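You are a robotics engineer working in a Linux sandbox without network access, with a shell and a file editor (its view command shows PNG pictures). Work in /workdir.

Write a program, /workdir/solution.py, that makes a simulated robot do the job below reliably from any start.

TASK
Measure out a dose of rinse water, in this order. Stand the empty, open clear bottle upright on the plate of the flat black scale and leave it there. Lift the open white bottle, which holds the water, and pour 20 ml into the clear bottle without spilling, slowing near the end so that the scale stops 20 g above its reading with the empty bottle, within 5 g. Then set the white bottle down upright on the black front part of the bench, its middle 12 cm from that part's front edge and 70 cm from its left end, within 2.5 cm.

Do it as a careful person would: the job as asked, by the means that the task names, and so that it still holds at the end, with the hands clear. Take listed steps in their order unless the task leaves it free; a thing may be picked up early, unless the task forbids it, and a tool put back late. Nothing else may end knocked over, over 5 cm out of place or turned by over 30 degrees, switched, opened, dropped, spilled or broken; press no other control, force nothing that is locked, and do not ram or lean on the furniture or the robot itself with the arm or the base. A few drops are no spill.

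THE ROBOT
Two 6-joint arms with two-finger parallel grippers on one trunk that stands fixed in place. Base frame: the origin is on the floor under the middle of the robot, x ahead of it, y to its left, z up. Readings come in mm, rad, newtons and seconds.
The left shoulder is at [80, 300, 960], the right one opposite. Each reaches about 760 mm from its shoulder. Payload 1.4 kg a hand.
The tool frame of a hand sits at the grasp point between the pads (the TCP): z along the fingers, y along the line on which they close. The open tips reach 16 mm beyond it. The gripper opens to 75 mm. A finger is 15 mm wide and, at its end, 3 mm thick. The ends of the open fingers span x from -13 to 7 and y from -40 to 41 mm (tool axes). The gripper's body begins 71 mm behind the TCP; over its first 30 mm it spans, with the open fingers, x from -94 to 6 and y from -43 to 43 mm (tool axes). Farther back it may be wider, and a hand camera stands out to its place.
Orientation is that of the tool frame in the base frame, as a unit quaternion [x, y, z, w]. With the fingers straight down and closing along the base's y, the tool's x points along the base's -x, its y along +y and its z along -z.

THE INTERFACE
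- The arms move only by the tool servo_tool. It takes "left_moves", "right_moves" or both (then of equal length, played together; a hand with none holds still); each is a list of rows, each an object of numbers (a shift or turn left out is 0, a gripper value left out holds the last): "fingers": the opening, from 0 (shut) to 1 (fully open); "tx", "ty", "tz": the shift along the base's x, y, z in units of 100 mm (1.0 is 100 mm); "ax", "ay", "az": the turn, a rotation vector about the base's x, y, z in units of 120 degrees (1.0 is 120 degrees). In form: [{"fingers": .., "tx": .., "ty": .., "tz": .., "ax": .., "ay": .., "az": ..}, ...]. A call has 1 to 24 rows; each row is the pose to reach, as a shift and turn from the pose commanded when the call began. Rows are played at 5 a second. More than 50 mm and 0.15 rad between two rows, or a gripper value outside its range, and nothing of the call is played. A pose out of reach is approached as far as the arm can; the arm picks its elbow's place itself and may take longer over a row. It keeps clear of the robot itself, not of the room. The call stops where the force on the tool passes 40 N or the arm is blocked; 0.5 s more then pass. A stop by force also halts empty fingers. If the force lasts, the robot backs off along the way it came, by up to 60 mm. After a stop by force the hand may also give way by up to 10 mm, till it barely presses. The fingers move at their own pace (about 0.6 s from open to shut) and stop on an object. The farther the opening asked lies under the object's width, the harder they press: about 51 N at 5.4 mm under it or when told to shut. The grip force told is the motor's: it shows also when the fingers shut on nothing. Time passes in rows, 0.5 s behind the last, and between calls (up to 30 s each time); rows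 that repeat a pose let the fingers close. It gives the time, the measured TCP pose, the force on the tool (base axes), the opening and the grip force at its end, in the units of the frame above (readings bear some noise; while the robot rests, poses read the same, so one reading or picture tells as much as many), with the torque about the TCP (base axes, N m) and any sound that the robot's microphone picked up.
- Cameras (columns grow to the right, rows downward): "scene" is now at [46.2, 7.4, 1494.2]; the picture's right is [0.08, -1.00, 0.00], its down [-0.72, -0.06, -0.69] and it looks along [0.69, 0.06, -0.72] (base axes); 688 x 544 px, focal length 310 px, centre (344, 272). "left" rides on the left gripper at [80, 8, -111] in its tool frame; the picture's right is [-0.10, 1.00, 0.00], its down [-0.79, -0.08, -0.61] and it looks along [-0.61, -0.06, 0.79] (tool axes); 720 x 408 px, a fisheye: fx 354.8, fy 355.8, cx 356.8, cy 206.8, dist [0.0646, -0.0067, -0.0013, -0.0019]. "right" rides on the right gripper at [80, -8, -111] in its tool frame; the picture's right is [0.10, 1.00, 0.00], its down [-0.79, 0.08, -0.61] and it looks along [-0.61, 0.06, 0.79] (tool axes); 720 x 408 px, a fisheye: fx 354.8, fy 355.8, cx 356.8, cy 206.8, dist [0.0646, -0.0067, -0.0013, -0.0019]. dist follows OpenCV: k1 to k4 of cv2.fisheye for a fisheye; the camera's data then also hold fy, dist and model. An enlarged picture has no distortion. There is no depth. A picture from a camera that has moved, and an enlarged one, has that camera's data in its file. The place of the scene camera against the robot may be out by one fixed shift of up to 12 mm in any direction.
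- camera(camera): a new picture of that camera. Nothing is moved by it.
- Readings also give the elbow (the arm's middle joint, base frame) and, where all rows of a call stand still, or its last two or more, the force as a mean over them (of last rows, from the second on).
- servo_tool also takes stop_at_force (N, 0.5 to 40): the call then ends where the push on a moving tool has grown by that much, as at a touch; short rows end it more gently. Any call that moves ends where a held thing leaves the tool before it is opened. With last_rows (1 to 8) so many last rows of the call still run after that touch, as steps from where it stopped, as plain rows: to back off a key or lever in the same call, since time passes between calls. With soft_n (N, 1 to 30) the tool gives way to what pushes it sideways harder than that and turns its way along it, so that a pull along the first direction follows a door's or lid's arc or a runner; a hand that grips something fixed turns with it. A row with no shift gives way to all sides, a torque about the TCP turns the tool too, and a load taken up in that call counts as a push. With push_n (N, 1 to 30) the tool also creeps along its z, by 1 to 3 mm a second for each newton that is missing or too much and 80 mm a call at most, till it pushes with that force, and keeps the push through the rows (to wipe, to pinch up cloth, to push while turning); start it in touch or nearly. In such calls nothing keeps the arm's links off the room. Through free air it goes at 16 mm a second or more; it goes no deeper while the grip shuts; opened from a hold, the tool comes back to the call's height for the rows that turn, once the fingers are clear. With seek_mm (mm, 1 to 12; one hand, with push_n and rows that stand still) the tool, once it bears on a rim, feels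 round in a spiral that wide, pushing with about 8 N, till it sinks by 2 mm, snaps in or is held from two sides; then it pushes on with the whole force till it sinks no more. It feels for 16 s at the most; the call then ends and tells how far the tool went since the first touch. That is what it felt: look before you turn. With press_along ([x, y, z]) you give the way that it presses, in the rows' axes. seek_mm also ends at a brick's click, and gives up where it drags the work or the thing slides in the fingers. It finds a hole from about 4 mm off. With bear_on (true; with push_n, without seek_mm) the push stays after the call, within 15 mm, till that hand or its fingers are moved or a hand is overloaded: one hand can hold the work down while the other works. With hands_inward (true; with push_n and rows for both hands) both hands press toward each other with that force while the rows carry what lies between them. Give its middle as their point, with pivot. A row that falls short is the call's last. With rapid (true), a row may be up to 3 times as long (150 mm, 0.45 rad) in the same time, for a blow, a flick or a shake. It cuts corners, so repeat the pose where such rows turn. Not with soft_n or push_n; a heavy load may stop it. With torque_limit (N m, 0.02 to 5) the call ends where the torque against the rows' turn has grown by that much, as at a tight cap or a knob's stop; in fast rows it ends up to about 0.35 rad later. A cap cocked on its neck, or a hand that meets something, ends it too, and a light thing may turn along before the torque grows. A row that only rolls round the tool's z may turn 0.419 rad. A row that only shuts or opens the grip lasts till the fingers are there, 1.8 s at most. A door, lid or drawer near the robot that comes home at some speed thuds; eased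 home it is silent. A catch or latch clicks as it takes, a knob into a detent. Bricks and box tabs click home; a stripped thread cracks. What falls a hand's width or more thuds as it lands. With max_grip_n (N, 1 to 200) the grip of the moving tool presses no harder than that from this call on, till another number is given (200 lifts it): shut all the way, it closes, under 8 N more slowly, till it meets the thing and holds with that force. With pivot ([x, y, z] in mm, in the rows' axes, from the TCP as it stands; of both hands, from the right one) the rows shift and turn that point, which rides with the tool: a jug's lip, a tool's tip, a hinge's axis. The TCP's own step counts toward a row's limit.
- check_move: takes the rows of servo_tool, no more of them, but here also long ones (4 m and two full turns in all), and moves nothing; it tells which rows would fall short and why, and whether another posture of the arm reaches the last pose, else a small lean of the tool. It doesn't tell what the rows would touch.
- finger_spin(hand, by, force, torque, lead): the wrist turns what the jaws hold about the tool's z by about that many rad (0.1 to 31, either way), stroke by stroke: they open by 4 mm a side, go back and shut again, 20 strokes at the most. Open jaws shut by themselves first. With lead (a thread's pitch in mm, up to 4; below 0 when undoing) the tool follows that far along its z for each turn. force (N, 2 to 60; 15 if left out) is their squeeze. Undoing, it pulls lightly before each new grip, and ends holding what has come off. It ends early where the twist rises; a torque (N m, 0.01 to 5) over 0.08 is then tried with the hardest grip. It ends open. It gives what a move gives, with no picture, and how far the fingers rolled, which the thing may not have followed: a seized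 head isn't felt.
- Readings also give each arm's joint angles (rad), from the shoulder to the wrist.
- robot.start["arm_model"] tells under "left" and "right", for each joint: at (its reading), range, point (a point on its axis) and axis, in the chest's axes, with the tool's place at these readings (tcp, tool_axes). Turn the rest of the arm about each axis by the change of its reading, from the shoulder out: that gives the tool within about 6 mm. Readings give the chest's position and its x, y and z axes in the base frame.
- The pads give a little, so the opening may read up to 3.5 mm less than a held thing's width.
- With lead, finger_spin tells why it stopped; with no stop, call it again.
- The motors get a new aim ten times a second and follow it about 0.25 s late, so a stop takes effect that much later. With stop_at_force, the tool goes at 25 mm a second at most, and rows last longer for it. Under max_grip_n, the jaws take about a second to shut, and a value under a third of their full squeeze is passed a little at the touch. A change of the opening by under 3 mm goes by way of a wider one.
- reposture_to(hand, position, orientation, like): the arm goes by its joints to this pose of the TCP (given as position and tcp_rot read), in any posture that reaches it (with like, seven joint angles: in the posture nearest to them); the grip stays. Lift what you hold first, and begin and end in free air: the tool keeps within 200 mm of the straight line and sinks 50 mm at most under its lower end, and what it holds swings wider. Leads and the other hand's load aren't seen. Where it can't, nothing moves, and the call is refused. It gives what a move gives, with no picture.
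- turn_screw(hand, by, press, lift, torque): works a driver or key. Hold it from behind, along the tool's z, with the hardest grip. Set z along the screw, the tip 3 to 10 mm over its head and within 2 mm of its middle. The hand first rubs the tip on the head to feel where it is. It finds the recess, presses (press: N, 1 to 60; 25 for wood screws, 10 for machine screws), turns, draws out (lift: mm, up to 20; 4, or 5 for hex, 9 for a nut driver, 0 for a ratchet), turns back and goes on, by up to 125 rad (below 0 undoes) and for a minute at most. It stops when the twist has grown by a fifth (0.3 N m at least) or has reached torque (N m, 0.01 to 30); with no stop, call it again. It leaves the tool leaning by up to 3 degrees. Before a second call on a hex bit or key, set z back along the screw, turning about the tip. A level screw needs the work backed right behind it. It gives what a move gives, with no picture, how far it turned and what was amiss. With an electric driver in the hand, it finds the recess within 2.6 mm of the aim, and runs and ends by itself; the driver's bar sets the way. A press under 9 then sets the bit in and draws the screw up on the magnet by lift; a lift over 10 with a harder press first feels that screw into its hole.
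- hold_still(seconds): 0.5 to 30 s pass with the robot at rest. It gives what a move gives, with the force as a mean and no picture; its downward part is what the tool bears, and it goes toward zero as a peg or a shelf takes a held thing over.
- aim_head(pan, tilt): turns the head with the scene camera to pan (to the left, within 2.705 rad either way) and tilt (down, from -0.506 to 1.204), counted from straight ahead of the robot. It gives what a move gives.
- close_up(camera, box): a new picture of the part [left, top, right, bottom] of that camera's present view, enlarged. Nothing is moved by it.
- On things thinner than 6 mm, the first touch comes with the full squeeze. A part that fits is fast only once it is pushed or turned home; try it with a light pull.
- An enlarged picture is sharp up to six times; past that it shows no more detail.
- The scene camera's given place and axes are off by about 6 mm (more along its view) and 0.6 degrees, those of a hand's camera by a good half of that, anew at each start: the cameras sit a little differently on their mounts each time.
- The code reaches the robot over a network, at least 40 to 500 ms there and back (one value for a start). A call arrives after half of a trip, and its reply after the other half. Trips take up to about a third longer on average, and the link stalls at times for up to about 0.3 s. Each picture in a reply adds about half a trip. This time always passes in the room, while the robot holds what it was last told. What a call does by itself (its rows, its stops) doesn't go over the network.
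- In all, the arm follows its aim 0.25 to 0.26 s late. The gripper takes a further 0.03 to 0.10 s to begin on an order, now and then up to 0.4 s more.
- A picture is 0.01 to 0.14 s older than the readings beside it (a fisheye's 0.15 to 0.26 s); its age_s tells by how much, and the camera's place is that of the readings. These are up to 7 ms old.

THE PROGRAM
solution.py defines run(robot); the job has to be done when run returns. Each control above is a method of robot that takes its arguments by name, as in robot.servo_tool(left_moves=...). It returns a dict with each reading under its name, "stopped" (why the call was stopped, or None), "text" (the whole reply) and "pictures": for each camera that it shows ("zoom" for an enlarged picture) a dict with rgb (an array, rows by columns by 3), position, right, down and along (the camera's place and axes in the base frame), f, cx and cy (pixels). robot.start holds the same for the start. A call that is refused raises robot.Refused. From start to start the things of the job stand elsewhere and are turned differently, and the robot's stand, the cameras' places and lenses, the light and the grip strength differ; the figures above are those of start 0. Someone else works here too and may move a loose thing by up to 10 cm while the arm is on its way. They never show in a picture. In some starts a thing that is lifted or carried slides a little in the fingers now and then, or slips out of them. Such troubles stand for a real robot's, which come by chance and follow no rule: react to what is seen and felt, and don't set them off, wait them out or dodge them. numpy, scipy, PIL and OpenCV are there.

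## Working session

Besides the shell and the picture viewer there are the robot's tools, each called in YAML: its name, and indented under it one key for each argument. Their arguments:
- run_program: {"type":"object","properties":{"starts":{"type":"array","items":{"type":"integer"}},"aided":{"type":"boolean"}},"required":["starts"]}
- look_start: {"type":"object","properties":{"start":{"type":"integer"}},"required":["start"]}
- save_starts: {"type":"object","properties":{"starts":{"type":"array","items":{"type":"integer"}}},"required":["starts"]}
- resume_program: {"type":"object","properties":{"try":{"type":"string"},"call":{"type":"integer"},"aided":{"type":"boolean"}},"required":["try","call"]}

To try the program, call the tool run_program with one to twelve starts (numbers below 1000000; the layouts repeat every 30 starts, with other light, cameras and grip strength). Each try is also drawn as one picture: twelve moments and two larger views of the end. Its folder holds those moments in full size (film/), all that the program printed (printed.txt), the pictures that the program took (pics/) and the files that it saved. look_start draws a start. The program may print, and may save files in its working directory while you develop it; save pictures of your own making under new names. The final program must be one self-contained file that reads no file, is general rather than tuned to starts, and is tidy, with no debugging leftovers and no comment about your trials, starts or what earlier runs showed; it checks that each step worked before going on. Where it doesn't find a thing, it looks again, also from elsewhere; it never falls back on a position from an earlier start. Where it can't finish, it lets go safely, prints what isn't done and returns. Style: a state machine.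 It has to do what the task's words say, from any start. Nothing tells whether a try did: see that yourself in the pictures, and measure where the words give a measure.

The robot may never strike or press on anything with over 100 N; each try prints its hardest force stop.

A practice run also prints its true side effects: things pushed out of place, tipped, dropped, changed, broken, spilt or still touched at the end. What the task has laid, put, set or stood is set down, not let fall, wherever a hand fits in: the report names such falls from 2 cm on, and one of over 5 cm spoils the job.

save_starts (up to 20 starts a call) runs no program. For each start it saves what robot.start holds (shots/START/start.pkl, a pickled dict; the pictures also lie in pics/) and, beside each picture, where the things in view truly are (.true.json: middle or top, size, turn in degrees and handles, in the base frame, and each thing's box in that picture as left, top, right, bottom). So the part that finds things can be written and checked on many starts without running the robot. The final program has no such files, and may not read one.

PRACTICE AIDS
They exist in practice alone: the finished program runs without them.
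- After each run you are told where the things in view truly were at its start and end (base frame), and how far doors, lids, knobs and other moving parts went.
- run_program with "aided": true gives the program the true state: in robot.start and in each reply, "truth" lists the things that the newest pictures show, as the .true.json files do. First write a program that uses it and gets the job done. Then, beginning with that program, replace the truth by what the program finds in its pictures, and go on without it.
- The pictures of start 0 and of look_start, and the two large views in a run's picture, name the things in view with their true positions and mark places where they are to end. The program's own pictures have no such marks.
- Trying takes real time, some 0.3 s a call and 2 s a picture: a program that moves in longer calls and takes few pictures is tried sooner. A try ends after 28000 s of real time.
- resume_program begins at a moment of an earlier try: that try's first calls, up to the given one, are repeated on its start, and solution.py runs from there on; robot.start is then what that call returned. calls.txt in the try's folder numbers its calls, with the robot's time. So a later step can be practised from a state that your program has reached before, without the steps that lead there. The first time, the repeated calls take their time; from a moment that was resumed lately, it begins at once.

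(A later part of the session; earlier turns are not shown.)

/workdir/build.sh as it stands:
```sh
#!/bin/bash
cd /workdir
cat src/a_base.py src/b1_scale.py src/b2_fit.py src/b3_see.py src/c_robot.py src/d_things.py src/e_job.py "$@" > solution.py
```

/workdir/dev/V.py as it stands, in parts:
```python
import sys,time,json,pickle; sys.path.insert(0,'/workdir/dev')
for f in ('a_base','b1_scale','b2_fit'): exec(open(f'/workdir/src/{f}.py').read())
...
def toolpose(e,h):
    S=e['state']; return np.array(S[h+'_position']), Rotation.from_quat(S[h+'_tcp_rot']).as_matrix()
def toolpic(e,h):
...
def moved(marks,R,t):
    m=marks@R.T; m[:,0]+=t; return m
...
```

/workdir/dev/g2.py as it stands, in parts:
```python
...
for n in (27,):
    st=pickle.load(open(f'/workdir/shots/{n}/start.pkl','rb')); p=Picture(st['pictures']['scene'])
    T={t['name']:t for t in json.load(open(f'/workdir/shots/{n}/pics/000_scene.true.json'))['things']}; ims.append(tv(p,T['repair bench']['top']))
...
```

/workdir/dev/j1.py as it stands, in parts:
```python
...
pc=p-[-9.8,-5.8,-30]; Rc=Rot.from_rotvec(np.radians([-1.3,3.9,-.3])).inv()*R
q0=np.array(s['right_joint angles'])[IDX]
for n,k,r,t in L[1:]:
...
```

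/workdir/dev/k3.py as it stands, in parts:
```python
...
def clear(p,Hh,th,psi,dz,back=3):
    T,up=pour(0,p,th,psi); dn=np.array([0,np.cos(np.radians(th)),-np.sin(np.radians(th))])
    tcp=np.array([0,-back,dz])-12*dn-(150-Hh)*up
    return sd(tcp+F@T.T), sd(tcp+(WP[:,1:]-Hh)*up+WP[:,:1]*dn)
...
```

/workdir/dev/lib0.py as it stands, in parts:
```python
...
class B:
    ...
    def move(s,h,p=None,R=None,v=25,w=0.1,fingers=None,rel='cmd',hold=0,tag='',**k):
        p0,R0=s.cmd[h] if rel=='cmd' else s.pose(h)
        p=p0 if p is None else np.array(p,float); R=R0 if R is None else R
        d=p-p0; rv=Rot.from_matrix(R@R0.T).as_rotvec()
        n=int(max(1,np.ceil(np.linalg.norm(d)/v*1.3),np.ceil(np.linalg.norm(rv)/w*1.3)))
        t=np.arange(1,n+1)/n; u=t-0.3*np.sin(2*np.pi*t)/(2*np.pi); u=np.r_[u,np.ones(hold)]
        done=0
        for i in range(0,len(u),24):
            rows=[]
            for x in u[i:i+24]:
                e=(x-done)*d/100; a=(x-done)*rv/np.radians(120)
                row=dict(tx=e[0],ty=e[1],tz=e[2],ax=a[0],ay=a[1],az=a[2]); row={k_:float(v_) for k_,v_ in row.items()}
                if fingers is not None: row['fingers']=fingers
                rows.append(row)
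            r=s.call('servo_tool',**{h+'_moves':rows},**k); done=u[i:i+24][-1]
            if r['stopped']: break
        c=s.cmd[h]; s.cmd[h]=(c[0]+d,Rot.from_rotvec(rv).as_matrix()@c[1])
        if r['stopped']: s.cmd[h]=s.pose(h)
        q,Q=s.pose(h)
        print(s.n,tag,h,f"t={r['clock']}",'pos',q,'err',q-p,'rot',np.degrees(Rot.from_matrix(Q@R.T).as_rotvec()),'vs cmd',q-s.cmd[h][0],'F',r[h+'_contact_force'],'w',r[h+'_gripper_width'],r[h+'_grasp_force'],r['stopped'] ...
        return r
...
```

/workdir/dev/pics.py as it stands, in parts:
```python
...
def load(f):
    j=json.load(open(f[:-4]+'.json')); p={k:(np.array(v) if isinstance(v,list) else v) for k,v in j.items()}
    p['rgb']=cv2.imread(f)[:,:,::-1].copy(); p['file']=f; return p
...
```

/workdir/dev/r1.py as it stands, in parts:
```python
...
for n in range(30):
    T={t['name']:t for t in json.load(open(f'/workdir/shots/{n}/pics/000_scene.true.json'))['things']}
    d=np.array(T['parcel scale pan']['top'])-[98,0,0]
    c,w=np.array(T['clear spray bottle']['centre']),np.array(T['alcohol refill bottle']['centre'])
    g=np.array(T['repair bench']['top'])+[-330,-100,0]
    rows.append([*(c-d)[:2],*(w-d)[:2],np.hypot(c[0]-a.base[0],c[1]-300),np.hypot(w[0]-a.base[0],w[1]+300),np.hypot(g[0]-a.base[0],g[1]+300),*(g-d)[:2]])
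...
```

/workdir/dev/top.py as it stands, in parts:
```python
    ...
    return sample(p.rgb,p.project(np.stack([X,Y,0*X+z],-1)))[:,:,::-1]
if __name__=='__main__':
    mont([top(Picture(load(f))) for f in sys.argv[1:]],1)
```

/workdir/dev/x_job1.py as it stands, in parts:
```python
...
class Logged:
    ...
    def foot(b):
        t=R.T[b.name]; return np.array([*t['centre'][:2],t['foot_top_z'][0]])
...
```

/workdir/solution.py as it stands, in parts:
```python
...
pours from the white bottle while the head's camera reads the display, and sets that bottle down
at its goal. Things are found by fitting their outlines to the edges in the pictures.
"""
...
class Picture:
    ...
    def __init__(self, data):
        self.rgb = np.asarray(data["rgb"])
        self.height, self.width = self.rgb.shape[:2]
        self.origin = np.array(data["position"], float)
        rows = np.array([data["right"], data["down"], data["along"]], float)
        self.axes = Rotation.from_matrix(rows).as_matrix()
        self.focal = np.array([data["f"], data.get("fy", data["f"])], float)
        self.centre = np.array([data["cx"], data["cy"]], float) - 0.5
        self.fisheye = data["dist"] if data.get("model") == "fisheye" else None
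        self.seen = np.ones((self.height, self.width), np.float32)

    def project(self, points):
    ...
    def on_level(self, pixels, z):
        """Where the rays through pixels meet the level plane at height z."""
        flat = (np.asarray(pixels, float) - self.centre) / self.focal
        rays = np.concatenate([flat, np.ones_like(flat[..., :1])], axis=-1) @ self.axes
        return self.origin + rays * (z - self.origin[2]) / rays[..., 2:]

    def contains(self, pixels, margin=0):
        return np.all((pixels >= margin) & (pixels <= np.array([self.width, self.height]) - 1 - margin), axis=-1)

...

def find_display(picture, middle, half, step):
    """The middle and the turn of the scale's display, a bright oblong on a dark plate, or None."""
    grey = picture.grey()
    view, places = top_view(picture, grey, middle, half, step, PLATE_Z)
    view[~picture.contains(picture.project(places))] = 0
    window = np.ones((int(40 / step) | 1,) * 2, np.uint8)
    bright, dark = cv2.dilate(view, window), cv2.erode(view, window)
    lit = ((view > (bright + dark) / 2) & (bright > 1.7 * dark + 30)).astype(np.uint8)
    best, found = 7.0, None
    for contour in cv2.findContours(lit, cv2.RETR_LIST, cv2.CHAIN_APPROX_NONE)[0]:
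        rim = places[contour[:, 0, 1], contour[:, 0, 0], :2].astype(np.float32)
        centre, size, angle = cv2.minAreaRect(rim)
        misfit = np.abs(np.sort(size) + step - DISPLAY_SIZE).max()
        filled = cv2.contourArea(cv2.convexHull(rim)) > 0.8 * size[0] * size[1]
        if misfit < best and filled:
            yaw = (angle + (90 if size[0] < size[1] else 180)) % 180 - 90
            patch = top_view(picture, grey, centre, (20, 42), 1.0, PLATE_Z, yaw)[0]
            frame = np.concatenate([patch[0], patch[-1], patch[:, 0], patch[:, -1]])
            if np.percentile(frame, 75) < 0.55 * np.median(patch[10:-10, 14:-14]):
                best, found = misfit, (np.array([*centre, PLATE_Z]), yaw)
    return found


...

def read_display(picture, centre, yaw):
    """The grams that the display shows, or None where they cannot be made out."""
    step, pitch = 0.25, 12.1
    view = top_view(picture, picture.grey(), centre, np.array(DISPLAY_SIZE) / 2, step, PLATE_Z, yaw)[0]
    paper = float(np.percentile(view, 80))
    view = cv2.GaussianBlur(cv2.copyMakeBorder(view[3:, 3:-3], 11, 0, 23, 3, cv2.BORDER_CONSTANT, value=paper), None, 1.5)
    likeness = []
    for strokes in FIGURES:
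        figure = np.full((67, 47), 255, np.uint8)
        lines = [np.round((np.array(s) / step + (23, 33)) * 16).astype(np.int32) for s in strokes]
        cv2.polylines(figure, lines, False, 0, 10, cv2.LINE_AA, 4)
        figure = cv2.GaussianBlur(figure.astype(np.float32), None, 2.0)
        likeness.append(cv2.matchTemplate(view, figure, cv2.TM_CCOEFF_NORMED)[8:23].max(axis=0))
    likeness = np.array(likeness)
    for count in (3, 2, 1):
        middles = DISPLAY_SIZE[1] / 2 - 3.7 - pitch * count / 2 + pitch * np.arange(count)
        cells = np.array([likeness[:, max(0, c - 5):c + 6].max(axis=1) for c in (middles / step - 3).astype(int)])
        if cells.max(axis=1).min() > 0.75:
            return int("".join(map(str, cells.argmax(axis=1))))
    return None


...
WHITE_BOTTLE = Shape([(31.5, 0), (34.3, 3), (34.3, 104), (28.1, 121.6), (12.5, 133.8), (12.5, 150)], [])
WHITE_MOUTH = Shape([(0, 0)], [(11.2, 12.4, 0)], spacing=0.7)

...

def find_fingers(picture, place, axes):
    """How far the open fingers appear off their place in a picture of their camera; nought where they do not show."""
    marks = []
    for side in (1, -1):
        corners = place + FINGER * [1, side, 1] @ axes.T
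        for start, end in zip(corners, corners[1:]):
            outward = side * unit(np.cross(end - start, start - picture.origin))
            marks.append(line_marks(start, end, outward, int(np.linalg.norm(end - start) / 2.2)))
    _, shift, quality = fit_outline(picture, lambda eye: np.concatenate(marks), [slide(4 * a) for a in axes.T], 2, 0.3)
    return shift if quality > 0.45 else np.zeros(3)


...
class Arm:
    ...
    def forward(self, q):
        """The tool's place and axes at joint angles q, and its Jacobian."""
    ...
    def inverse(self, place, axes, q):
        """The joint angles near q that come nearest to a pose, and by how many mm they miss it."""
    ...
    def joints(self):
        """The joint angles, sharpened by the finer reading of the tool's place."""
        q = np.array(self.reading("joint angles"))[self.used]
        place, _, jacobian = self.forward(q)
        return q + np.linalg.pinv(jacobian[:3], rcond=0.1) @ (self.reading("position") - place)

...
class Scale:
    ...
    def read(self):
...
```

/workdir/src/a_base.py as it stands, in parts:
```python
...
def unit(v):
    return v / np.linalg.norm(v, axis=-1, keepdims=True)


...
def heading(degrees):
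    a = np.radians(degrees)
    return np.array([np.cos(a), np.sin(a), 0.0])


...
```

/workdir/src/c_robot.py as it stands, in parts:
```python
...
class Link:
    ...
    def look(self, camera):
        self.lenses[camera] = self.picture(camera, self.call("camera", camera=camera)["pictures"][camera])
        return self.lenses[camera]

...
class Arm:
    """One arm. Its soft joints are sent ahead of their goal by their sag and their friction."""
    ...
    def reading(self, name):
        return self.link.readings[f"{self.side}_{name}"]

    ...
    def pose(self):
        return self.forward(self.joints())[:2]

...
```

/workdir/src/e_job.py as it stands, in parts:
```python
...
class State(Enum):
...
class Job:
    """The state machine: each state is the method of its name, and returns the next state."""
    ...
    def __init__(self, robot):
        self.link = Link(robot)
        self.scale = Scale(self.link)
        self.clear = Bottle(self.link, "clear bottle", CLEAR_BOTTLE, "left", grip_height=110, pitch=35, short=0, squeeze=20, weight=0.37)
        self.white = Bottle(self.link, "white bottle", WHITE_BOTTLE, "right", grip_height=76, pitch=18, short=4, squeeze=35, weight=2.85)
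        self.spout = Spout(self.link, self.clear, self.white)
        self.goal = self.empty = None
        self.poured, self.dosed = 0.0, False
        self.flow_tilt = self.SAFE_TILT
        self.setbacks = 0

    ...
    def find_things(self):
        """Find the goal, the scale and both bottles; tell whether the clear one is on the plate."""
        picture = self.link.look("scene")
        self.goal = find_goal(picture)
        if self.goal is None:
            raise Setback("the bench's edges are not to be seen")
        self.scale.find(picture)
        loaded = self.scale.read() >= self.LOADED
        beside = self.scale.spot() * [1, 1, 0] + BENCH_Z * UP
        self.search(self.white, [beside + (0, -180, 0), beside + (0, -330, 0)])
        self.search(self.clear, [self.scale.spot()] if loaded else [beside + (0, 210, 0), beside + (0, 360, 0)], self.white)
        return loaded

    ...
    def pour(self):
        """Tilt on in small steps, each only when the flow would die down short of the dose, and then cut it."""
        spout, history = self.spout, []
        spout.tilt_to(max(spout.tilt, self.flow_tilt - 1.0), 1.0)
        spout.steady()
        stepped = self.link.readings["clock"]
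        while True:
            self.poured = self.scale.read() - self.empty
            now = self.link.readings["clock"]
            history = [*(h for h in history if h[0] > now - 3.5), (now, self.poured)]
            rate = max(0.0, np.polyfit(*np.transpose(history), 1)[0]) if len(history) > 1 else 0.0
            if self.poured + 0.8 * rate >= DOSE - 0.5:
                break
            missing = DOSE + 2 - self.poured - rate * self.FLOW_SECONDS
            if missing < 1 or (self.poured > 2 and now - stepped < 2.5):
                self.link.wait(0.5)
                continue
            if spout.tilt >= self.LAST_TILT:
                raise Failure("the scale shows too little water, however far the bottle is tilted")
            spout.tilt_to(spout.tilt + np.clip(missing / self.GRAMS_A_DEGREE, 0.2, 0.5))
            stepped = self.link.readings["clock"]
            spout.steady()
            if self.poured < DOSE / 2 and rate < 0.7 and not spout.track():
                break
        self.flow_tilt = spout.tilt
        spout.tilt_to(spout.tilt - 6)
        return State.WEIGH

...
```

```bash
cd /workdir; python - <<'EOF'
p='src/e_job.py'; s=open(p).read()
s=s.replace("history = [*(h for h in history if h[0] > now - 3.5), (now, self.poured)]","history = [*(h for h in history[:-1] if h[0] > now - 3.5), *history[-1:], (now, self.poured)]")
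open(p,'w').write(s)
EOF
./build.sh
cat > dev/mock.py <<'EOF'
"""logic and reach test: frictionless arms with a random skew, vision replaced by truth seen through the believed cameras"""
import sys,pickle,json,numpy as np,os,io,contextlib
sys.path.insert(0,'/workdir/dev')
from scipy.spatial.transform import Rotation as Rot
np.set_printoptions(precision=1,suppress=True,linewidth=200)
UP=np.array([0,0,1.])
class Mock:
    class Refused(Exception): pass
    def __init__(s,n,G,seed,move=0):
        s.G=G; s.rng=rng=np.random.default_rng(seed*100+n); s.start=pickle.load(open(f'/workdir/shots/{n}/start.pkl','rb'))
        T={t['name']:t for t in json.load(open(f'/workdir/shots/{n}/pics/000_scene.true.json'))['things']}
        s.B={h:[np.array([*T[k]['centre'][:2],760.]),UP.copy()] for h,k in(('left','clear spray bottle'),('right','alcohol refill bottle'))}
        s.disp=np.array(T['parcel scale pan']['top'])-[98,0,0]; s.goal=np.array(T['repair bench']['top'])+[-330,-100,0]
        s.L=G['Link'](s); s.A=s.L.arms; s.q={h:a.joints() for h,a in s.A.items()}; s.w={'left':75,'right':75}; s.held={}
        s.skew={h:Rot.from_rotvec(np.radians(rng.uniform(2,6))*G['unit'](rng.normal(size=3))).as_matrix() for h in s.q}
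        s.off={h:rng.normal(0,5,3) for h in s.q}; s.shift=rng.normal(0,4,3); s.clock=0; s.water=0; s.cmd=dict(s.q); s.notes=[]; s.lip=[]; s.gap=1e9; s.pics=0; s.move=move; s.moved=set(); s.miss=0
        inv=G['Arm'].inverse; fol=G['Arm'].follow
        def follow(a,poses,weight=None):
            q=a.joints()
            for p in poses: q,m=inv(a,*p,q); s.miss=max(s.miss,m); (m>4) and s.notes.append(f'miss {a.side} {m:.0f} at {p[0]}')
            return fol(a,poses,None)
        G['Arm'].follow=follow; G['Arm'].FRICTION=np.zeros(6); G['Arm'].FRICTION_PER_REACH=np.zeros(6)
        def fit(sh,pic,foot,up,fr,c,f):
            o,ax=s.cam; b=s.B['left' if sh is G['CLEAR_BOTTLE'] else 'right']; F,U=b
            if sh is G['WHITE_MOUTH']: F=F+150*U
            M=pic.axes.T@ax; F=pic.origin+M@(F-o); U=M@U; s.clock+=.8
            if s.last=='scene': F=pic.on_level(pic.project(F),foot[2]); U=UP
            if not pic.contains(pic.project(F+sh.height*.9*U)): s.notes.append(f'out of view {s.last} {sh.height}')
            lim=2.4*np.linalg.norm(np.array(fr)[:,:3]+np.cross(np.array(fr)[:,3:],foot-pic.origin),axis=1).max()+6
            if np.linalg.norm(F-foot)>lim*1.3: return foot,up,.1
            return F,U,.9
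        G['Shape'].fit=fit; G['find_fingers']=lambda *a:np.zeros(3); G['find_goal']=lambda p:s.goal+s.shift*[1,1,0]
        G['find_display']=lambda *a:(s.disp+s.shift*[1,1,0],0.); G['read_display']=lambda *a:int(round((38+s.water+rng.normal(0,.5))*('left' not in s.held and s.B['left'][0][2]>770)))
    def true(s,h):
        p,R,_=s.A[h].forward(s.q[h]); return p+s.off[h],R@s.skew[h]
    def tick(s,dt):
        s.clock+=dt; F,U=s.B['right']; t=np.degrees(np.arccos(min(1,U[2]))); ex=12*(t-78.5)-s.water
        if ex>0:
            s.water+=ex*(1-np.exp(-dt/5.5)); d=s.G['unit'](-UP+U*U[2]); s.lip.append(F+150*U+11*d-s.B['left'][0]-179.8*UP)
    def rep(s,**k):
        r=dict(stopped=None,clock=s.clock,pictures={},**k); s.tick(.3)
        for h in s.q:
            q=s.q[h]; r.update({h+'_position':s.A[h].forward(q)[0],h+'_joint angles':list(np.insert(q,2,0)),h+'_gripper_width':s.w[h],h+'_grasp_force':0})
        return r
    def level(s,f): return 778 if abs(f[0]-s.disp[0]-98)<90 and abs(f[1]-s.disp[1])<85 else 760
    def servo_tool(s,left_moves=None,right_moves=None,**k):
        h,rows=('left',left_moves) if left_moves else ('right',right_moves); A=s.A[h]; assert 1<=len(rows)<=24
        p,R,_=A.forward(s.cmd[h]); a,Am=p,R
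        for r in rows:
            b=p+100*np.array([r.get(x,0) for x in('tx','ty','tz')]); Bm=Rot.from_rotvec(np.radians(120)*np.array([r.get(x,0) for x in('ax','ay','az')])).as_matrix()@R
            assert np.linalg.norm(b-a)<50 and Rot.from_matrix(Bm@Am.T).magnitude()<.15
            a,Am=b,Bm; s.q[h]=s.cmd[h]=A.inverse(a,Am,s.cmd[h])[0]; P,Q=s.true(h)
            if h in s.held:
                f,u=s.held[h]; F=P+Q@f; sink=s.level(F)-F[2]
                if sink>0 and (Q@u)[2]>.9: s.q[h]=A.inverse(a+sink*UP,Am,s.cmd[h])[0]; P,Q=s.true(h)
                s.B[h]=[P+Q@f,Q@u]
            elif s.move and h not in s.moved and np.linalg.norm((P-s.B[h][0])[:2])<s.move:
                s.moved.add(h); s.B[h][0]=s.B[h][0]+100*s.G['heading'](s.rng.uniform(-20,200)*(1 if h=='left' else -1)); s.notes.append(f'moved {h} to {s.B[h][0]}')
            for g,(F,U) in s.B.items():
                if g in s.held and g==h: continue
                for pt in ([0,39,16],[0,-39,16],[80,0,-111],[-94,0,-71],[0,0,-71]):
                    v=P+Q@pt-F; z=v@U; rad=np.linalg.norm(v-z*U); S=s.G['CLEAR_BOTTLE' if g=='left' else 'WHITE_BOTTLE']
                    if z<S.height+5: s.gap=min(s.gap,rad-np.interp(z,S.profile[:,1],S.profile[:,0]))
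            s.tick(.2)
        s.tick(.5); f=rows[-1].get('fingers'); P,Q=s.true(h)
        if f==0:
            F,U=s.B[h]; v=Q.T@(F+(110 if h=='left' else 76)*U-P); s.notes.append(f'grip {h} {v}') if np.linalg.norm(v-[0,0,4*(h=='right')])>3 else 0
            s.w[h]=66 if np.linalg.norm(v)<20 else 0
            if s.w[h]: s.held[h]=(Q.T@(F-P),Q.T@U)
        elif f==1:
            s.w[h]=75
            if s.held.pop(h,None): F=s.B[h][0]; s.B[h]=[np.array([*F[:2],s.level(F)]),UP]; (F[2]-s.level(F)>2) and s.notes.append(f'drop {F[2]-s.level(F):.0f}')
        return s.rep()
    def hold_still(s,seconds): s.tick(seconds); return s.rep()
    def aim_head(s,**k): return s.rep()
    def view(s,c):
        d=dict(s.start['pictures'][c]); s.last=c; s.pics+=1
        if c=='scene': s.cam=(np.array(d['position'])-s.shift,s.L.lenses[c].axes); return d
        o,m=s.L.mounts[c]; p,R,_=s.A[c].forward(s.q[c]); P,Q=s.true(c); s.cam=(P+Q@o,m@Q.T); ax=m@R.T
        d.update(position=p+R@o,right=ax[0],down=ax[1],along=ax[2]); return d
    def camera(s,camera): r=s.rep(); r['pictures']={camera:s.view(camera)}; return r
    def close_up(s,camera,box):
        H,W=s.start['pictures'][camera]['rgb'].shape[:2]; assert 0<=box[0]<box[2]<=W and 0<=box[1]<box[3]<=H,box
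        r=s.rep(); r['pictures']={'zoom':s.view(camera)}; return r
if __name__=='__main__':
    seed,move=int(sys.argv[1]),int(sys.argv[2]); src=open('/workdir/solution.py').read().split('# ---- dev')[0]
    for k,v in os.environ.items():
        if k.startswith('SUB'): src=src.replace(*v.split('=>'))
    for n in list(map(int,sys.argv[3:])) or range(30):
        G={'__name__':'x'}; exec(src,G); m=Mock(n,G,seed,move); out=io.StringIO()
        with contextlib.redirect_stdout(out): G['run'](m)
        lip=np.array(m.lip or [[0,0,0]]); notes=[x for x in m.notes if not x.startswith('miss')]+sorted([x for x in m.notes if x.startswith('miss')],key=lambda x:-float(x.split()[2]))[:1]
        print(n,f'{m.clock:.0f}s {m.pics}p water {m.water:.1f} goal {np.linalg.norm(m.B["right"][0]-m.goal):.0f} gap {m.gap:.1f} lip',lip.mean(0),'; '.join(notes),'|',' / '.join(out.getvalue().splitlines()[:-1] if 'Poured' in out.getvalue() else out.getvalue().splitlines())[:300])
EOF
time python dev/mock.py 0 0
```

```text
0 222s 79p water 18.5 goal 2 gap 4.7 lip [ 2.2 -2.8 13. ]  | 
1 223s 81p water 19.4 goal 0 gap 4.7 lip [ 2.2 -2.8 13. ]  | 
2 222s 78p water 18.8 goal 2 gap 4.6 lip [ 2.2 -2.8 13. ]  | 
3 221s 78p water 18.9 goal 2 gap 4.7 lip [ 2.2 -2.8 13. ]  | 
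4 222s 78p water 18.8 goal 6 gap 4.7 lip [ 2.2 -2.8 13. ]  | 
5 223s 79p water 19.4 goal 0 gap 4.7 lip [ 2.2 -2.8 13. ]  | 
6 222s 79p water 18.3 goal 4 gap 4.6 lip [ 2.1 -2.8 13. ]  | 
7 224s 81p water 18.1 goal 4 gap 4.7 lip [ 2.2 -2.8 13. ]  | 
8 220s 77p water 17.7 goal 0 gap 4.7 lip [ 2.2 -2.8 13. ]  | 
9 222s 79p water 18.4 goal 2 gap 4.7 lip [ 2.2 -2.8 13. ]  | 
10 220s 79p water 18.6 goal 1 gap 4.7 lip [ 2.2 -2.8 13. ]  | 
11 220s 79p water 18.9 goal 3 gap 4.7 lip [ 2.2 -2.8 13. ]  | 
12 224s 81p water 19.2 goal 3 gap 4.6 lip [ 2.2 -2.8 13. ]  | 
13 223s 79p water 20.2 goal 1 gap 4.7 lip [ 2.2 -2.8 13. ]  | 
14 227s 83p water 19.8 goal 2 gap 4.6 lip [ 2.2 -2.8 13. ]  | 
15 220s 77p water 17.7 goal 1 gap 4.7 lip [ 2.2 -2.8 13. ]  | 
16 224s 81p water 18.9 goal 1 gap 4.7 lip [ 2.2 -2.8 13. ]  | 
17 224s 80p water 20.3 goal 5 gap 4.7 lip [ 2.2 -2.8 13. ]  | 
18 224s 80p water 19.9 goal 4 gap 4.3 lip [ 2.2 -2.7 13. ]  | 
19 222s 78p water 18.8 goal 4 gap 4.6 lip [ 2.2 -2.8 13. ]  | 
20 224s 80p water 19.0 goal 2 gap 4.7 lip [ 2.2 -2.8 13. ]  | 
21 224s 80p water 19.0 goal 8 gap 4.4 lip [ 2.2 -2.8 13. ]  | 
22 221s 77p water 17.7 goal 3 gap 4.7 lip [ 2.2 -2.8 13. ]  | 
23 224s 80p water 19.2 goal 3 gap 4.7 lip [ 2.2 -2.8 13. ]  | 
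24 223s 80p water 19.0 goal 3 gap 4.6 lip [ 2.2 -2.8 13. ]  | 
25 226s 80p water 18.4 goal 4 gap 4.7 lip [ 2.2 -2.8 13. ]  | 
26 221s 79p water 18.1 goal 1 gap 4.5 lip [ 2.2 -2.8 13. ]  | 
27 226s 82p water 20.1 goal 0 gap 4.7 lip [ 2.2 -2.8 13. ]  | 
28 223s 80p water 18.7 goal 2 gap 4.7 lip [ 2.2 -2.8 13. ]  | 
29 224s 80p water 20.2 goal 3 gap 4.7 lip [ 2.2 -2.8 13. ]  | 
real	0m36.466s
user	0m36.396s
sys	0m0.170s
```

```bash
cd /workdir; cat > dev/x_log.py <<'EOF'


# ---- dev: logging only, the truth is printed but never steers
import pickle, time, sys, traceback
np.set_printoptions(precision=1,suppress=True,linewidth=200)
NAMES={'left':'clear spray bottle','right':'alcohol refill bottle'}
class Logged:
    def __init__(s,robot):
        s.r=robot; s.start=robot.start; s.Refused=robot.Refused; s.T={}; s.tag=''; s.n=0; s.clock=0; s.note('start',{},robot.start,0)
    def note(s,name,k,r,dt):
        for t in r.get('truth',[]):
            o=s.T.get(t['name']); s.T[t['name']]=t
            if o and 'centre' in t and np.linalg.norm(np.array(o['centre'])-t['centre'])>8 and not any(b.held and NAMES[b.arm.side]==t['name'] for b in (JOB[0].clear,JOB[0].white)) and 'bottle' in t['name']+' ' or o and t['name']=='parcel scale' and np.linalg.norm(np.array(o['centre'])-t['centre'])>5:
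                print('   ## TRUE MOVE',t['name'],o['centre'],t['centre'],t.get('tilt'))
        s.clock=r.get('clock',s.clock)
        d={a:v for a,v in r.items() if a not in('pictures','text','truth')}
        d['truth']={t['name']:t for t in r.get('truth',[]) if 'bottle' in t['name'] or 'scale' in t['name'] or 'bench' in t['name']}
        d['pics']={c:{**p,'rgb':cv2.imencode('.png',np.ascontiguousarray(p['rgb'][:,:,::-1]),[cv2.IMWRITE_PNG_COMPRESSION,1])[1].tobytes()} for c,p in r.get('pictures',{}).items()}
        f=sys._getframe(); st=[]
        while f:
            if f.f_code.co_name not in('f','note','call','close_up','look','send','follow'): st.append(f.f_code.co_name)
            if f.f_code.co_name=='run': break
            f=f.f_back
        arms={h:dict(skew=a.skew,slip=a.slip,bias=a.bias,aim=a.aim) for h,a in JOB[0].link.arms.items()} if JOB else {}
        with open('log.pkl','ab') as f: pickle.dump(dict(name=name,args=k,reply=d,dt=dt,tag=st[0],stack=st,arms=arms),f)
        odd=[(a,v) for a,v in r.items() if a not in s.start and v!='' and not any(w in a for w in('joints allow','mean force','truth'))]
        if r.get('stopped') or odd: print('   !!',s.n,name,r.get('stopped'),odd)
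        s.n+=1
    def __getattr__(s,name):
        def f(**k):
            t=time.time(); r=getattr(s.r,name)(**k); s.note(name,k,r,time.time()-t); return r
        return f
JOB=[]; LOG=[]
def say(*a): print(f'{LOG[0].clock:6.1f} #{LOG[0].n-1:3d}',*a)
def tfoot(side):
    t=LOG[0].T.get(NAMES[side]); return np.array([*t['centre'][:2],t['foot_top_z'][0]]) if t else np.full(3,np.nan)
def ttilt(side): return LOG[0].T.get(NAMES[side],{}).get('tilt')
def after(cls,name,show):
    old=getattr(cls,name)
    def f(s,*a,**k):
        r=old(s,*a,**k)
        try: show(s,r,*a,**k)
        except Exception as e: print('show',name,repr(e))
        return r
    setattr(cls,name,f)
Q=[]
after(Shape,'fit',lambda s,r,*a:Q.append(round(r[2],2)))
def q():
    r=list(Q); Q.clear(); return r
def skew(a): return np.degrees(Rotation.from_matrix(a.skew).as_rotvec())
def truelip():
    t=LOG[0].T.get(NAMES['right']); J=JOB[0]
    if not t: return ''
    u=J.white.arm.pose()[1]@J.white.axes_at_grip.T@UP; hz=unit(u*[1,1,0]); tl=np.radians(t['tilt'])
    lip=np.array(t['centre'])+75*(hz*np.sin(tl)+UP*np.cos(tl))+11*(hz*np.cos(tl)-UP*np.sin(tl))-tfoot('left')-180*UP
    return f"tilt {J.spout.tilt:.1f} read {np.degrees(np.arccos(u[2])):.1f} true {t['tilt']} lip {np.array([lip@heading(128),lip@heading(38),lip[2]])}"
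after(Bottle,'look_for',lambda s,r,m,sp,o=None:say('  look_for',s.name,sp,q(),None if r is None else r-tfoot(s.arm.side)))
after(Bottle,'sight',lambda s,r,sp:say('  sight',s.name,sp,q(),'arm-true',s.foot+s.offset-tfoot(s.arm.side),'skew',skew(s.arm),'slip',s.arm.slip,'tilt',ttilt(s.arm.side)))
after(Bottle,'pick_up',lambda s,r:say('  picked',s.name,s.arm.reading('gripper_width'),s.arm.reading('grasp_force')))
after(Bottle,'set_down',lambda s,r,*a:say('  set',s.name,'offset',s.offset))
after(Scale,'read',lambda s,r:say('  grams',r,truelip() if JOB[0].spout.tilt>0 else ''))
after(Spout,'glance',lambda s,r,sp:say('  glance',q(),'err',np.array([r[1]@heading(128),r[1]@heading(38),r[1][2]]),truelip()))
after(Job,'find_things',lambda s,r:say('  goal err',s.goal-(np.array(LOG[0].T['repair bench']['top'])+[-330,-100,0]) if LOG[0].T else s.goal,'display',s.scale.centre,s.scale.yaw))
def _td(self,place,axes,old=Arm.touch_down):
    fol=self.follow; lags=[]
    def f(poses,**k): fol(poses,**k); lags.append(self.pose()[0][2]-poses[-1][0][2])
    self.follow=f
    try: old(self,place,axes)
    finally: del self.follow; say('  lags',np.array(lags),'landed at %.1f'%(self.pose()[0][2]-place[2]))
    if LOG[0].T: self.link.look(self.side); say('  before opening',tfoot(self.side),ttilt(self.side))
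Arm.touch_down=_td
def _state(name):
    old=getattr(Job,name)
    def f(s):
        say(name.upper(),f'[{time.time()-T0[0]:.0f} s]')
        try: return old(s)
        except Setback: say('  qualities',q()); raise
    setattr(Job,name,f)
T0=[0]
for _s in State:
    if _s is not State.DONE: _state(_s.name.lower())
def run(robot):
    T0[0]=time.time(); JOB.clear(); LOG[:]=[Logged(robot)]
    try:
        JOB.append(Job(LOG[0])); JOB[0].run(); say('END',f'[{time.time()-T0[0]:.0f} s]')
    except Exception: print(traceback.format_exc())
EOF
./build.sh dev/x_log.py; python dev/mock.py 1 250 | cut -c1-330
```

```text
0 260s 90p water 19.5 goal 2 gap 4.6 lip [ 2.2 -2.8 13. ] moved left to [613.3 360.  760. ]; moved right to [ 546.6 -135.9  760. ] | FETCH_WHITE: the white bottle is no longer where it was
1 220s 78p water 17.8 goal 0 gap 4.7 lip [ 2.2 -2.8 13. ] moved left to [521.9 290.8 760. ]; moved right to [ 466.9 -248.5  760. ] | 
2 278s 97p water 19.6 goal 2 gap 4.6 lip [ 2.2 -2.8 13. ] moved left to [551.1 411.1 760. ]; moved right to [ 608.4 -194.1  760. ] | FETCH_CLEAR: the clear bottle is no longer where it was / FETCH_WHITE: the white bottle is no longer where it was
3 263s 89p water 19.5 goal 0 gap 4.6 lip [ 2.2 -2.8 13. ] moved left to [675.1 177.6 760. ]; moved right to [ 653.1 -291.6  760. ] | FETCH_WHITE: the white bottle is no longer where it was
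4 259s 88p water 18.8 goal 5 gap 4.7 lip [ 2.2 -2.8 13. ] moved left to [692.4 391.1 760. ]; moved right to [ 534.9 -110.2  760. ] | FETCH_WHITE: the white bottle is no longer where it was
5 224s 80p water 19.7 goal 4 gap 4.7 lip [ 2.2 -2.8 13. ] moved left to [525.1 241.  760. ]; moved right to [ 543.  -272.5  760. ] | 
6 222s 79p water 19.8 goal 1 gap -7.9 lip [ 2.2 -2.8 13. ] moved left to [416.1 247.3 760. ]; moved right to [ 617.4 -181.   760. ] | 
7 260s 89p water 20.2 goal 1 gap 4.6 lip [ 2.2 -2.8 13. ] moved left to [679.3 348.8 760. ]; moved right to [ 559.7 -200.8  760. ] | FETCH_WHITE: the white bottle is no longer where it was
8 263s 92p water 19.4 goal 5 gap 4.7 lip [ 2.2 -2.8 13. ] moved left to [570.3 384.7 760. ]; moved right to [ 613.4 -149.4  760. ] | FETCH_WHITE: the white bottle is no longer where it was
9 265s 93p water 20.2 goal 3 gap 4.7 lip [ 2.2 -2.8 13. ] moved left to [532.  310.4 760. ]; moved right to [ 693.9 -186.3  760. ] | FETCH_WHITE: the white bottle is no longer where it was
10 254s 88p water 18.8 goal 4 gap 4.7 lip [ 2.2 -2.8 13. ] moved left to [440.1 322.4 760. ]; moved right to [ 586.  -172.8  760. ] | FETCH_WHITE: the white bottle is no longer where it was
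11 221s 78p water 18.8 goal 2 gap 4.6 lip [ 2.2 -2.8 13. ] moved left to [514.4 321.4 760. ]; moved right to [ 493.2 -197.3  760. ] | 
12 260s 91p water 20.0 goal 5 gap 4.7 lip [ 2.2 -2.8 13. ] moved left to [441.  285.7 760. ]; moved right to [ 670.7 -138.6  760. ] | FETCH_WHITE: the white bottle is no longer where it was
13 264s 93p water 20.4 goal 7 gap 4.7 lip [ 2.2 -2.8 13. ] moved left to [493.8 305.1 760. ]; moved right to [ 699.5 -186.6  760. ] | FETCH_WHITE: the white bottle is no longer where it was
14 260s 89p water 20.2 goal 4 gap 4.7 lip [ 2.2 -2.8 13. ] moved left to [685.9 169.5 760. ]; moved right to [ 732.9 -204.6  760. ] | FETCH_WHITE: the white bottle is no longer where it was
15 258s 88p water 18.8 goal 0 gap 4.7 lip [ 2.2 -2.8 13. ] moved left to [494.3 194.4 760. ]; moved right to [ 550.7 -190.1  760. ] | FETCH_WHITE: the white bottle is no longer where it was
16 225s 81p water 19.3 goal 2 gap 4.7 lip [ 2.2 -2.8 13. ] moved left to [483.3 330.2 760. ]; moved right to [ 526.3 -239.3  760. ] | 
17 279s 97p water 19.3 goal 2 gap 4.7 lip [ 2.2 -2.8 13. ] moved left to [641.9 341.5 760. ]; moved right to [ 682.4 -257.2  760. ] | FETCH_CLEAR: the clear bottle is no longer where it was / FETCH_WHITE: the white bottle is no longer where it was
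18 281s 101p water 19.5 goal 0 gap 4.7 lip [ 2.2 -2.8 13. ] moved left to [550.5 335.3 760. ]; moved right to [ 603.8 -237.2  760. ] | FETCH_WHITE: the white bottle is no longer where it was / the pour was cut short
19 260s 88p water 18.8 goal 0 gap 4.7 lip [ 2.2 -2.8 13. ] moved left to [679.2 235.5 760. ]; moved right to [529.8 -73.4 760. ] | FETCH_WHITE: the white bottle is no longer where it was
20 222s 78p water 18.0 goal 0 gap 4.7 lip [ 2.2 -2.8 13. ] moved left to [651.  221.9 760. ]; moved right to [ 704.4 -194.4  760. ] | 
21 261s 89p water 19.3 goal 9 gap 4.7 lip [ 2.2 -2.8 13. ] moved left to [697.2 316.4 760. ]; moved right to [ 658.4 -288.   760. ] | FETCH_WHITE: the white bottle is no longer where it was
22 261s 89p water 18.5 goal 4 gap 4.6 lip [ 2.2 -2.8 13. ] moved left to [722.9 256.1 760. ]; moved right to [ 573.  -177.1  760. ] | FETCH_WHITE: the white bottle is no longer where it was
23 278s 97p water 20.3 goal 6 gap 4.7 lip [ 2.2 -2.8 13. ] moved left to [542.8 232.  760. ]; moved right to [ 760.8 -137.2  760. ] | FETCH_CLEAR: the clear bottle is no longer where it was / FETCH_WHITE: the white bottle is no longer where it was
24 260s 89p water 18.8 goal 3 gap 4.6 lip [ 2.2 -2.8 13. ] moved left to [501.9 284.3 760. ]; moved right to [ 670.3 -167.1  760. ] | FETCH_WHITE: the white bottle is no longer where it was
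25 275s 94p water 17.5 goal 1 gap 4.7 lip [ 2.2 -2.8 13. ] moved left to [585.  361.5 760. ]; moved right to [763.2 -79.6 760. ] | FETCH_CLEAR: the clear bottle is no longer where it was / FETCH_WHITE: the white bottle is no longer where it was
26 223s 78p water 18.0 goal 4 gap 4.7 lip [ 2.2 -2.8 13. ] moved left to [544.6 346.5 760. ]; moved right to [ 506.2 -233.6  760. ] | 
27 263s 92p water 19.7 goal 3 gap 4.7 lip [ 2.2 -2.8 13. ] moved left to [597.9 268.4 760. ]; moved right to [ 525.6 -149.9  760. ] | FETCH_WHITE: the white bottle is no longer where it was
28 222s 78p water 18.0 goal 5 gap 4.7 lip [ 2.2 -2.8 13. ] moved left to [655.6 231.1 760. ]; moved right to [ 675.2 -251.9  760. ] | 
29 276s 94p water 18.8 goal 1 gap 4.5 lip [ 2.2 -2.8 13. ] moved left to [726.5 262.4 760. ]; moved right to [ 589.6 -189.7  760. ] | FETCH_CLEAR: the clear bottle is no longer where it was / FETCH_WHITE: the white bottle is no longer where it was
```

run_program:
  starts: [2,4]
  aided: true

```text
start 2: the program ran to its end; ended at 279 s after 202 calls; force stops 0; side effects: spilled 10 ml or g; something was spilt; picture: runs/011_start2/film.png
truly, at the start (base frame, mm): clear spray bottle middle [585.0, 317.0, 850.0], turned -171.0 degrees; parcel scale pan top [621.0, 70.0, 778.0], turned -90.0 degrees; alcohol refill bottle middle [636.0, -98.0, 835.0], turned -89.0 degrees; repair bench top [840.0, -40.0, 760.0], turned -90.0 degrees; red refill cap middle [600.0, -250.0, 768.0], turned -90.0 degrees; parcel scale tare button middle [517.0, 15.0, 779.0], slid to -0.0 (shut 0.0, open 2.0); spray button middle [676.0, 528.0, 776.0], slid to -0.0 (shut 0.0, open 5.0); white phone frame middle [777.0, -319.0, 764.0], turned -63.0 degrees; white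 spray head middle [777.0, 559.0, 776.0], turned -73.0 degrees; parcel scale middle [603.0, 70.0, 769.0], turned -90.0 degrees; main circuit board middle [791.0, -468.0, 761.0], turned -91.0 degrees
truly, at the end (base frame, mm): clear spray bottle middle [602.0, 50.0, 868.0], turned 164.0 degrees; parcel scale pan top [621.0, 70.0, 778.0], turned -90.0 degrees; alcohol refill bottle middle [507.0, -142.0, 835.0], turned -86.0 degrees; repair bench top [840.0, -40.0, 760.0], turned -90.0 degrees
truly, parts that move: parcel scale tare button slides from 0 (shut) to 2 (open) mm: -0 at the start, -0 to -0 on the way, -0 at the end; spray button slides from 0 (shut) to 5 (open) mm: -0 at the start, -0 to -0 on the way, -0 at the end; red socket switch turns from -12 (shut) to 12 (open) degrees: -12 at the start, -12 to -12 on the way, -12 at the end

 182.9 #125   grams 44 tilt 79.5 read 79.9 true 78 lip [-1.8  2.  14.8]
 186.9 #127   grams 44 tilt 79.5 read 79.8 true 78 lip [-1.8  2.  14.8]
 188.6 #129   glance [0.56, 1.21] err [ 0.1  0.3 -0.1] tilt 80.0 read 79.8 true 78 lip [-1.2  0.9 12.8]
 188.6 #130   grams 46 tilt 80.0 read 79.8 true 78 lip [-1.2  0.9 12.8]
 192.9 #132   grams 47 tilt 80.0 read 79.8 true 78 lip [-1.2  0.9 12.8]
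 194.5 #134   glance [0.54, 1.2] err [-0.1 -0.1 -0.4] tilt 80.5 read 80.8 true 79 lip [-2.3  2.2 14.5]
 194.5 #135   grams 49 tilt 80.5 read 80.8 true 79 lip [-1.7  1.4 15.5]
 198.7 #137   grams 50 tilt 80.5 read 80.8 true 79 lip [-1.7  1.4 15.5]
 200.2 #139   grams 50 tilt 81.0 read 81.1 true 80 lip [-3.1  1.8 14.2]
 201.9 #141   grams 51 tilt 81.0 read 81.1 true 80 lip [-3.1  1.8 14.2]
 203.5 #143   grams 52 tilt 81.0 read 81.1 true 80 lip [-3.1  1.8 14.2]
 205.1 #145   grams 53 tilt 81.4 read 81.6 true 80 lip [-3.1  1.4 16.2]
 206.8 #147   grams 55 tilt 81.4 read 81.6 true 80 lip [-3.1  1.4 16.2]
 208.4 #149   grams 54 tilt 81.4 read 81.6 true 80 lip [-2.5  0.5 16.2]
 210.0 #151   grams 55 tilt 81.8 read 81.6 true 80 lip [-2.5  1.3 16.2]
 211.6 #153   grams 56 tilt 81.8 read 81.7 true 80 lip [-2.5  1.1 16.2]
 213.3 #155   grams 57 tilt 81.8 read 81.8 true 80 lip [-2.5  1.1 16.2]
 215.0 #157   grams 57 tilt 81.8 read 81.8 true 80 lip [-2.5  1.1 16.2]
 217.1 #159   grams 59 tilt 82.0 read 82.2 true 80 lip [-3.3  0.5 17.2]
 219.0 #160 WEIGH [875 s]
 220.2 #162   grams 55 tilt 76.0 read 76.1 true 74 lip [ 2.5  0.5 17.1]
 221.8 #164   grams 58 tilt 76.0 read 76.1 true 74 lip [ 2.5  0.6 17.1]
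 223.5 #166   grams 58 tilt 76.0 read 76.1 true 74 lip [ 2.5  0.6 17.1]
 225.2 #168   grams 58 tilt 76.0 read 76.1 true 74 lip [ 2.5  0.6 17.1]
 232.5 #170 PLACE_WHITE [920 s]
 242.3 #177   lags [-1.2 -3.  -1.3 -1.   3.  -0.4] landed at 0.6
 242.3 #178   before opening [ 506. -143.  760.] 1
 246.7 #180   set white bottle offset [-10.8  10.9   7.2]
 246.7 #180 SURVEY [941 s]
 264.4 #189   grams 58 
 264.4 #190   look_for white bottle 85 [0.81] [121.3 183.    0. ]
 264.4 #191   look_for clear bottle 85 [0.4] None
 269.6 #194   grams 58 
 269.6 #195   look_for white bottle 85 [0.92] [  8.1 -12.2   0. ]
 269.6 #196   look_for clear bottle 85 [0.78] [11.  -9.2  0. ]
 269.6 #196   goal err [  7.8 -11.2   0. ] display [525.7  62.  778. ] 0.0
 274.9 #198   grams 58 
 276.5 #200   grams 58 
 278.2 #202   grams 58 
Poured 20 g; the white bottle stands 4 mm from its goal.
 278.2 #202 END [990 s]

start 4: the program ran to its end; ended at 226 s after 175 calls; force stops 0; side effects: spilled 9 ml or g; something was spilt; picture: runs/011_start4/film.png
truly, at the start (base frame, mm): clear spray bottle middle [614.0, 329.0, 850.0], turned 164.0 degrees; parcel scale pan top [626.0, 70.0, 778.0], turned -90.0 degrees; alcohol refill bottle middle [632.0, -134.0, 835.0], turned 86.0 degrees; repair bench top [840.0, -40.0, 760.0], turned -90.0 degrees; red refill cap middle [600.0, -250.0, 768.0], turned -90.0 degrees; parcel scale tare button middle [522.0, 15.0, 779.0], slid to -0.0 (shut 0.0, open 2.0); parcel scale middle [608.0, 70.0, 769.0], turned -90.0 degrees; red socket switch middle [750.0, 303.0, 798.0], turned to -12.0 degrees (shut -12.0, open 12.0); spray button middle [676.0, 528.0, 776.0], slid to -0.0 (shut 0.0, open 5.0); white phone frame middle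 [777.0, -319.0, 764.0], turned -63.0 degrees; steel screw tray middle [783.0, 120.0, 766.0], turned -86.0 degrees
truly, at the end (base frame, mm): clear spray bottle middle [609.0, 46.0, 868.0], turned 140.0 degrees; parcel scale pan top [626.0, 70.0, 778.0], turned -90.0 degrees; alcohol refill bottle middle [511.0, -139.0, 835.0], turned 87.0 degrees; repair bench top [840.0, -40.0, 760.0], turned -90.0 degrees
truly, parts that move: parcel scale tare button slides from 0 (shut) to 2 (open) mm: -0 at the start, -0 to -0 on the way, -0 at the end; red socket switch turns from -12 (shut) to 12 (open) degrees: -12 at the start, -12 to -12 on the way, -12 at the end; spray button slides from 0 (shut) to 5 (open) mm: -0 at the start, -0 to -0 on the way, -0 at the end
, 1.17] err [-0.1 -0.4 -0.3] tilt 76.5 read 76.2 true 77 lip [-2.2 -1.2 13.2]
 142.3 #103   grams 38 tilt 76.5 read 76.2 true 77 lip [-2.2 -1.2 14.2]
 146.1 #105   glance [0.65, 1.11] err [ 0.   0.1 -0.1] tilt 77.0 read 77.3 true 78 lip [-2.9 -1.5 13.8]
 146.1 #106   grams 40 tilt 77.0 read 77.3 true 78 lip [-2.9 -1.5 13.8]
 149.9 #108   glance [0.63, 1.12] err [-0.  -0.1  0. ] tilt 77.5 read 77.9 true 79 lip [-1.9 -0.2 15.5]
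 149.9 #109   grams 41 tilt 77.5 read 77.9 true 79 lip [-1.9 -0.2 14.5]
 153.2 #111   grams 43 tilt 77.5 read 77.8 true 79 lip [-1.9 -0.2 14.5]
 154.5 #113   glance [0.58, 1.11] err [0.1 0.2 0.4] tilt 78.0 read 78.0 true 79 lip [-1.3 -0.5 13.5]
 154.5 #114   grams 44 tilt 78.0 read 78.0 true 79 lip [-1.3 -0.5 13.5]
 158.0 #116   grams 45 tilt 78.0 read 78.0 true 79 lip [-1.3 -0.5 13.5]
 159.3 #118   glance [0.55, 1.09] err [-0.   0.1 -0.4] tilt 78.5 read 78.7 true 79 lip [-2.7 -0.4 14.5]
 159.3 #119   grams 49 tilt 78.5 read 78.7 true 79 lip [-2.7 -0.4 14.5]
 162.8 #121   grams 50 tilt 78.5 read 78.7 true 79 lip [-2.7 -0.3 14.5]
 164.2 #123   grams 51 tilt 79.0 read 78.6 true 79 lip [-2.7 -0.3 14.5]
 165.6 #125   grams 52 tilt 79.0 read 78.6 true 79 lip [-2.7 -0.3 14.5]
 166.9 #127   grams 52 tilt 79.0 read 78.7 true 79 lip [-2.7 -0.3 14.5]
 168.3 #129   grams 53 tilt 79.5 read 79.7 true 80 lip [-2.6 -0.1 15.2]
 169.7 #131   grams 55 tilt 79.5 read 79.7 true 80 lip [-2.6 -0.1 15.2]
 171.1 #133   grams 58 tilt 79.5 read 79.7 true 80 lip [-2.6 -0.1 15.2]
 172.6 #134 WEIGH [681 s]
 173.7 #136   grams 57 tilt 73.5 read 73.5 true 74 lip [ 4.5 -1.1 15.1]
 175.1 #138   grams 57 tilt 73.5 read 73.5 true 74 lip [ 4.5 -1.1 16.1]
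 176.4 #140   grams 57 tilt 73.5 read 73.5 true 74 lip [ 3.9 -0.3 16.1]
 183.0 #142 PLACE_WHITE [717 s]
 193.2 #150   lags [-1.2 -1.1  0.3 -1.6  2.6  6.4 -0.4] landed at 0.0
 193.2 #151   before opening [ 511. -139.  760.] 0
 197.1 #153   set white bottle offset [-8.  18.3 -7. ]
 197.1 #153 SURVEY [739 s]
 214.2 #162   grams 57 
 214.2 #163   look_for white bottle 85 [0.87] [129.4 174.    0. ]
 214.2 #164   look_for clear bottle 85 [0.4] None
 218.8 #167   grams 57 
 218.8 #168   look_for white bottle 85 [0.99] [ 14.4 -13.9   0. ]
 218.8 #169   look_for clear bottle 85 [0.88] [ 17.2 -11.7   0. ]
 218.8 #169   goal err [ 14.7 -13.4   0. ] display [536.8  58.5 778. ] 0.0
 223.2 #171   grams 57 
 224.7 #173   grams 57 
 226.2 #175   grams 57 
Poured 19 g; the white bottle stands 1 mm from its goal.
 226.2 #175 END [787 s]
```

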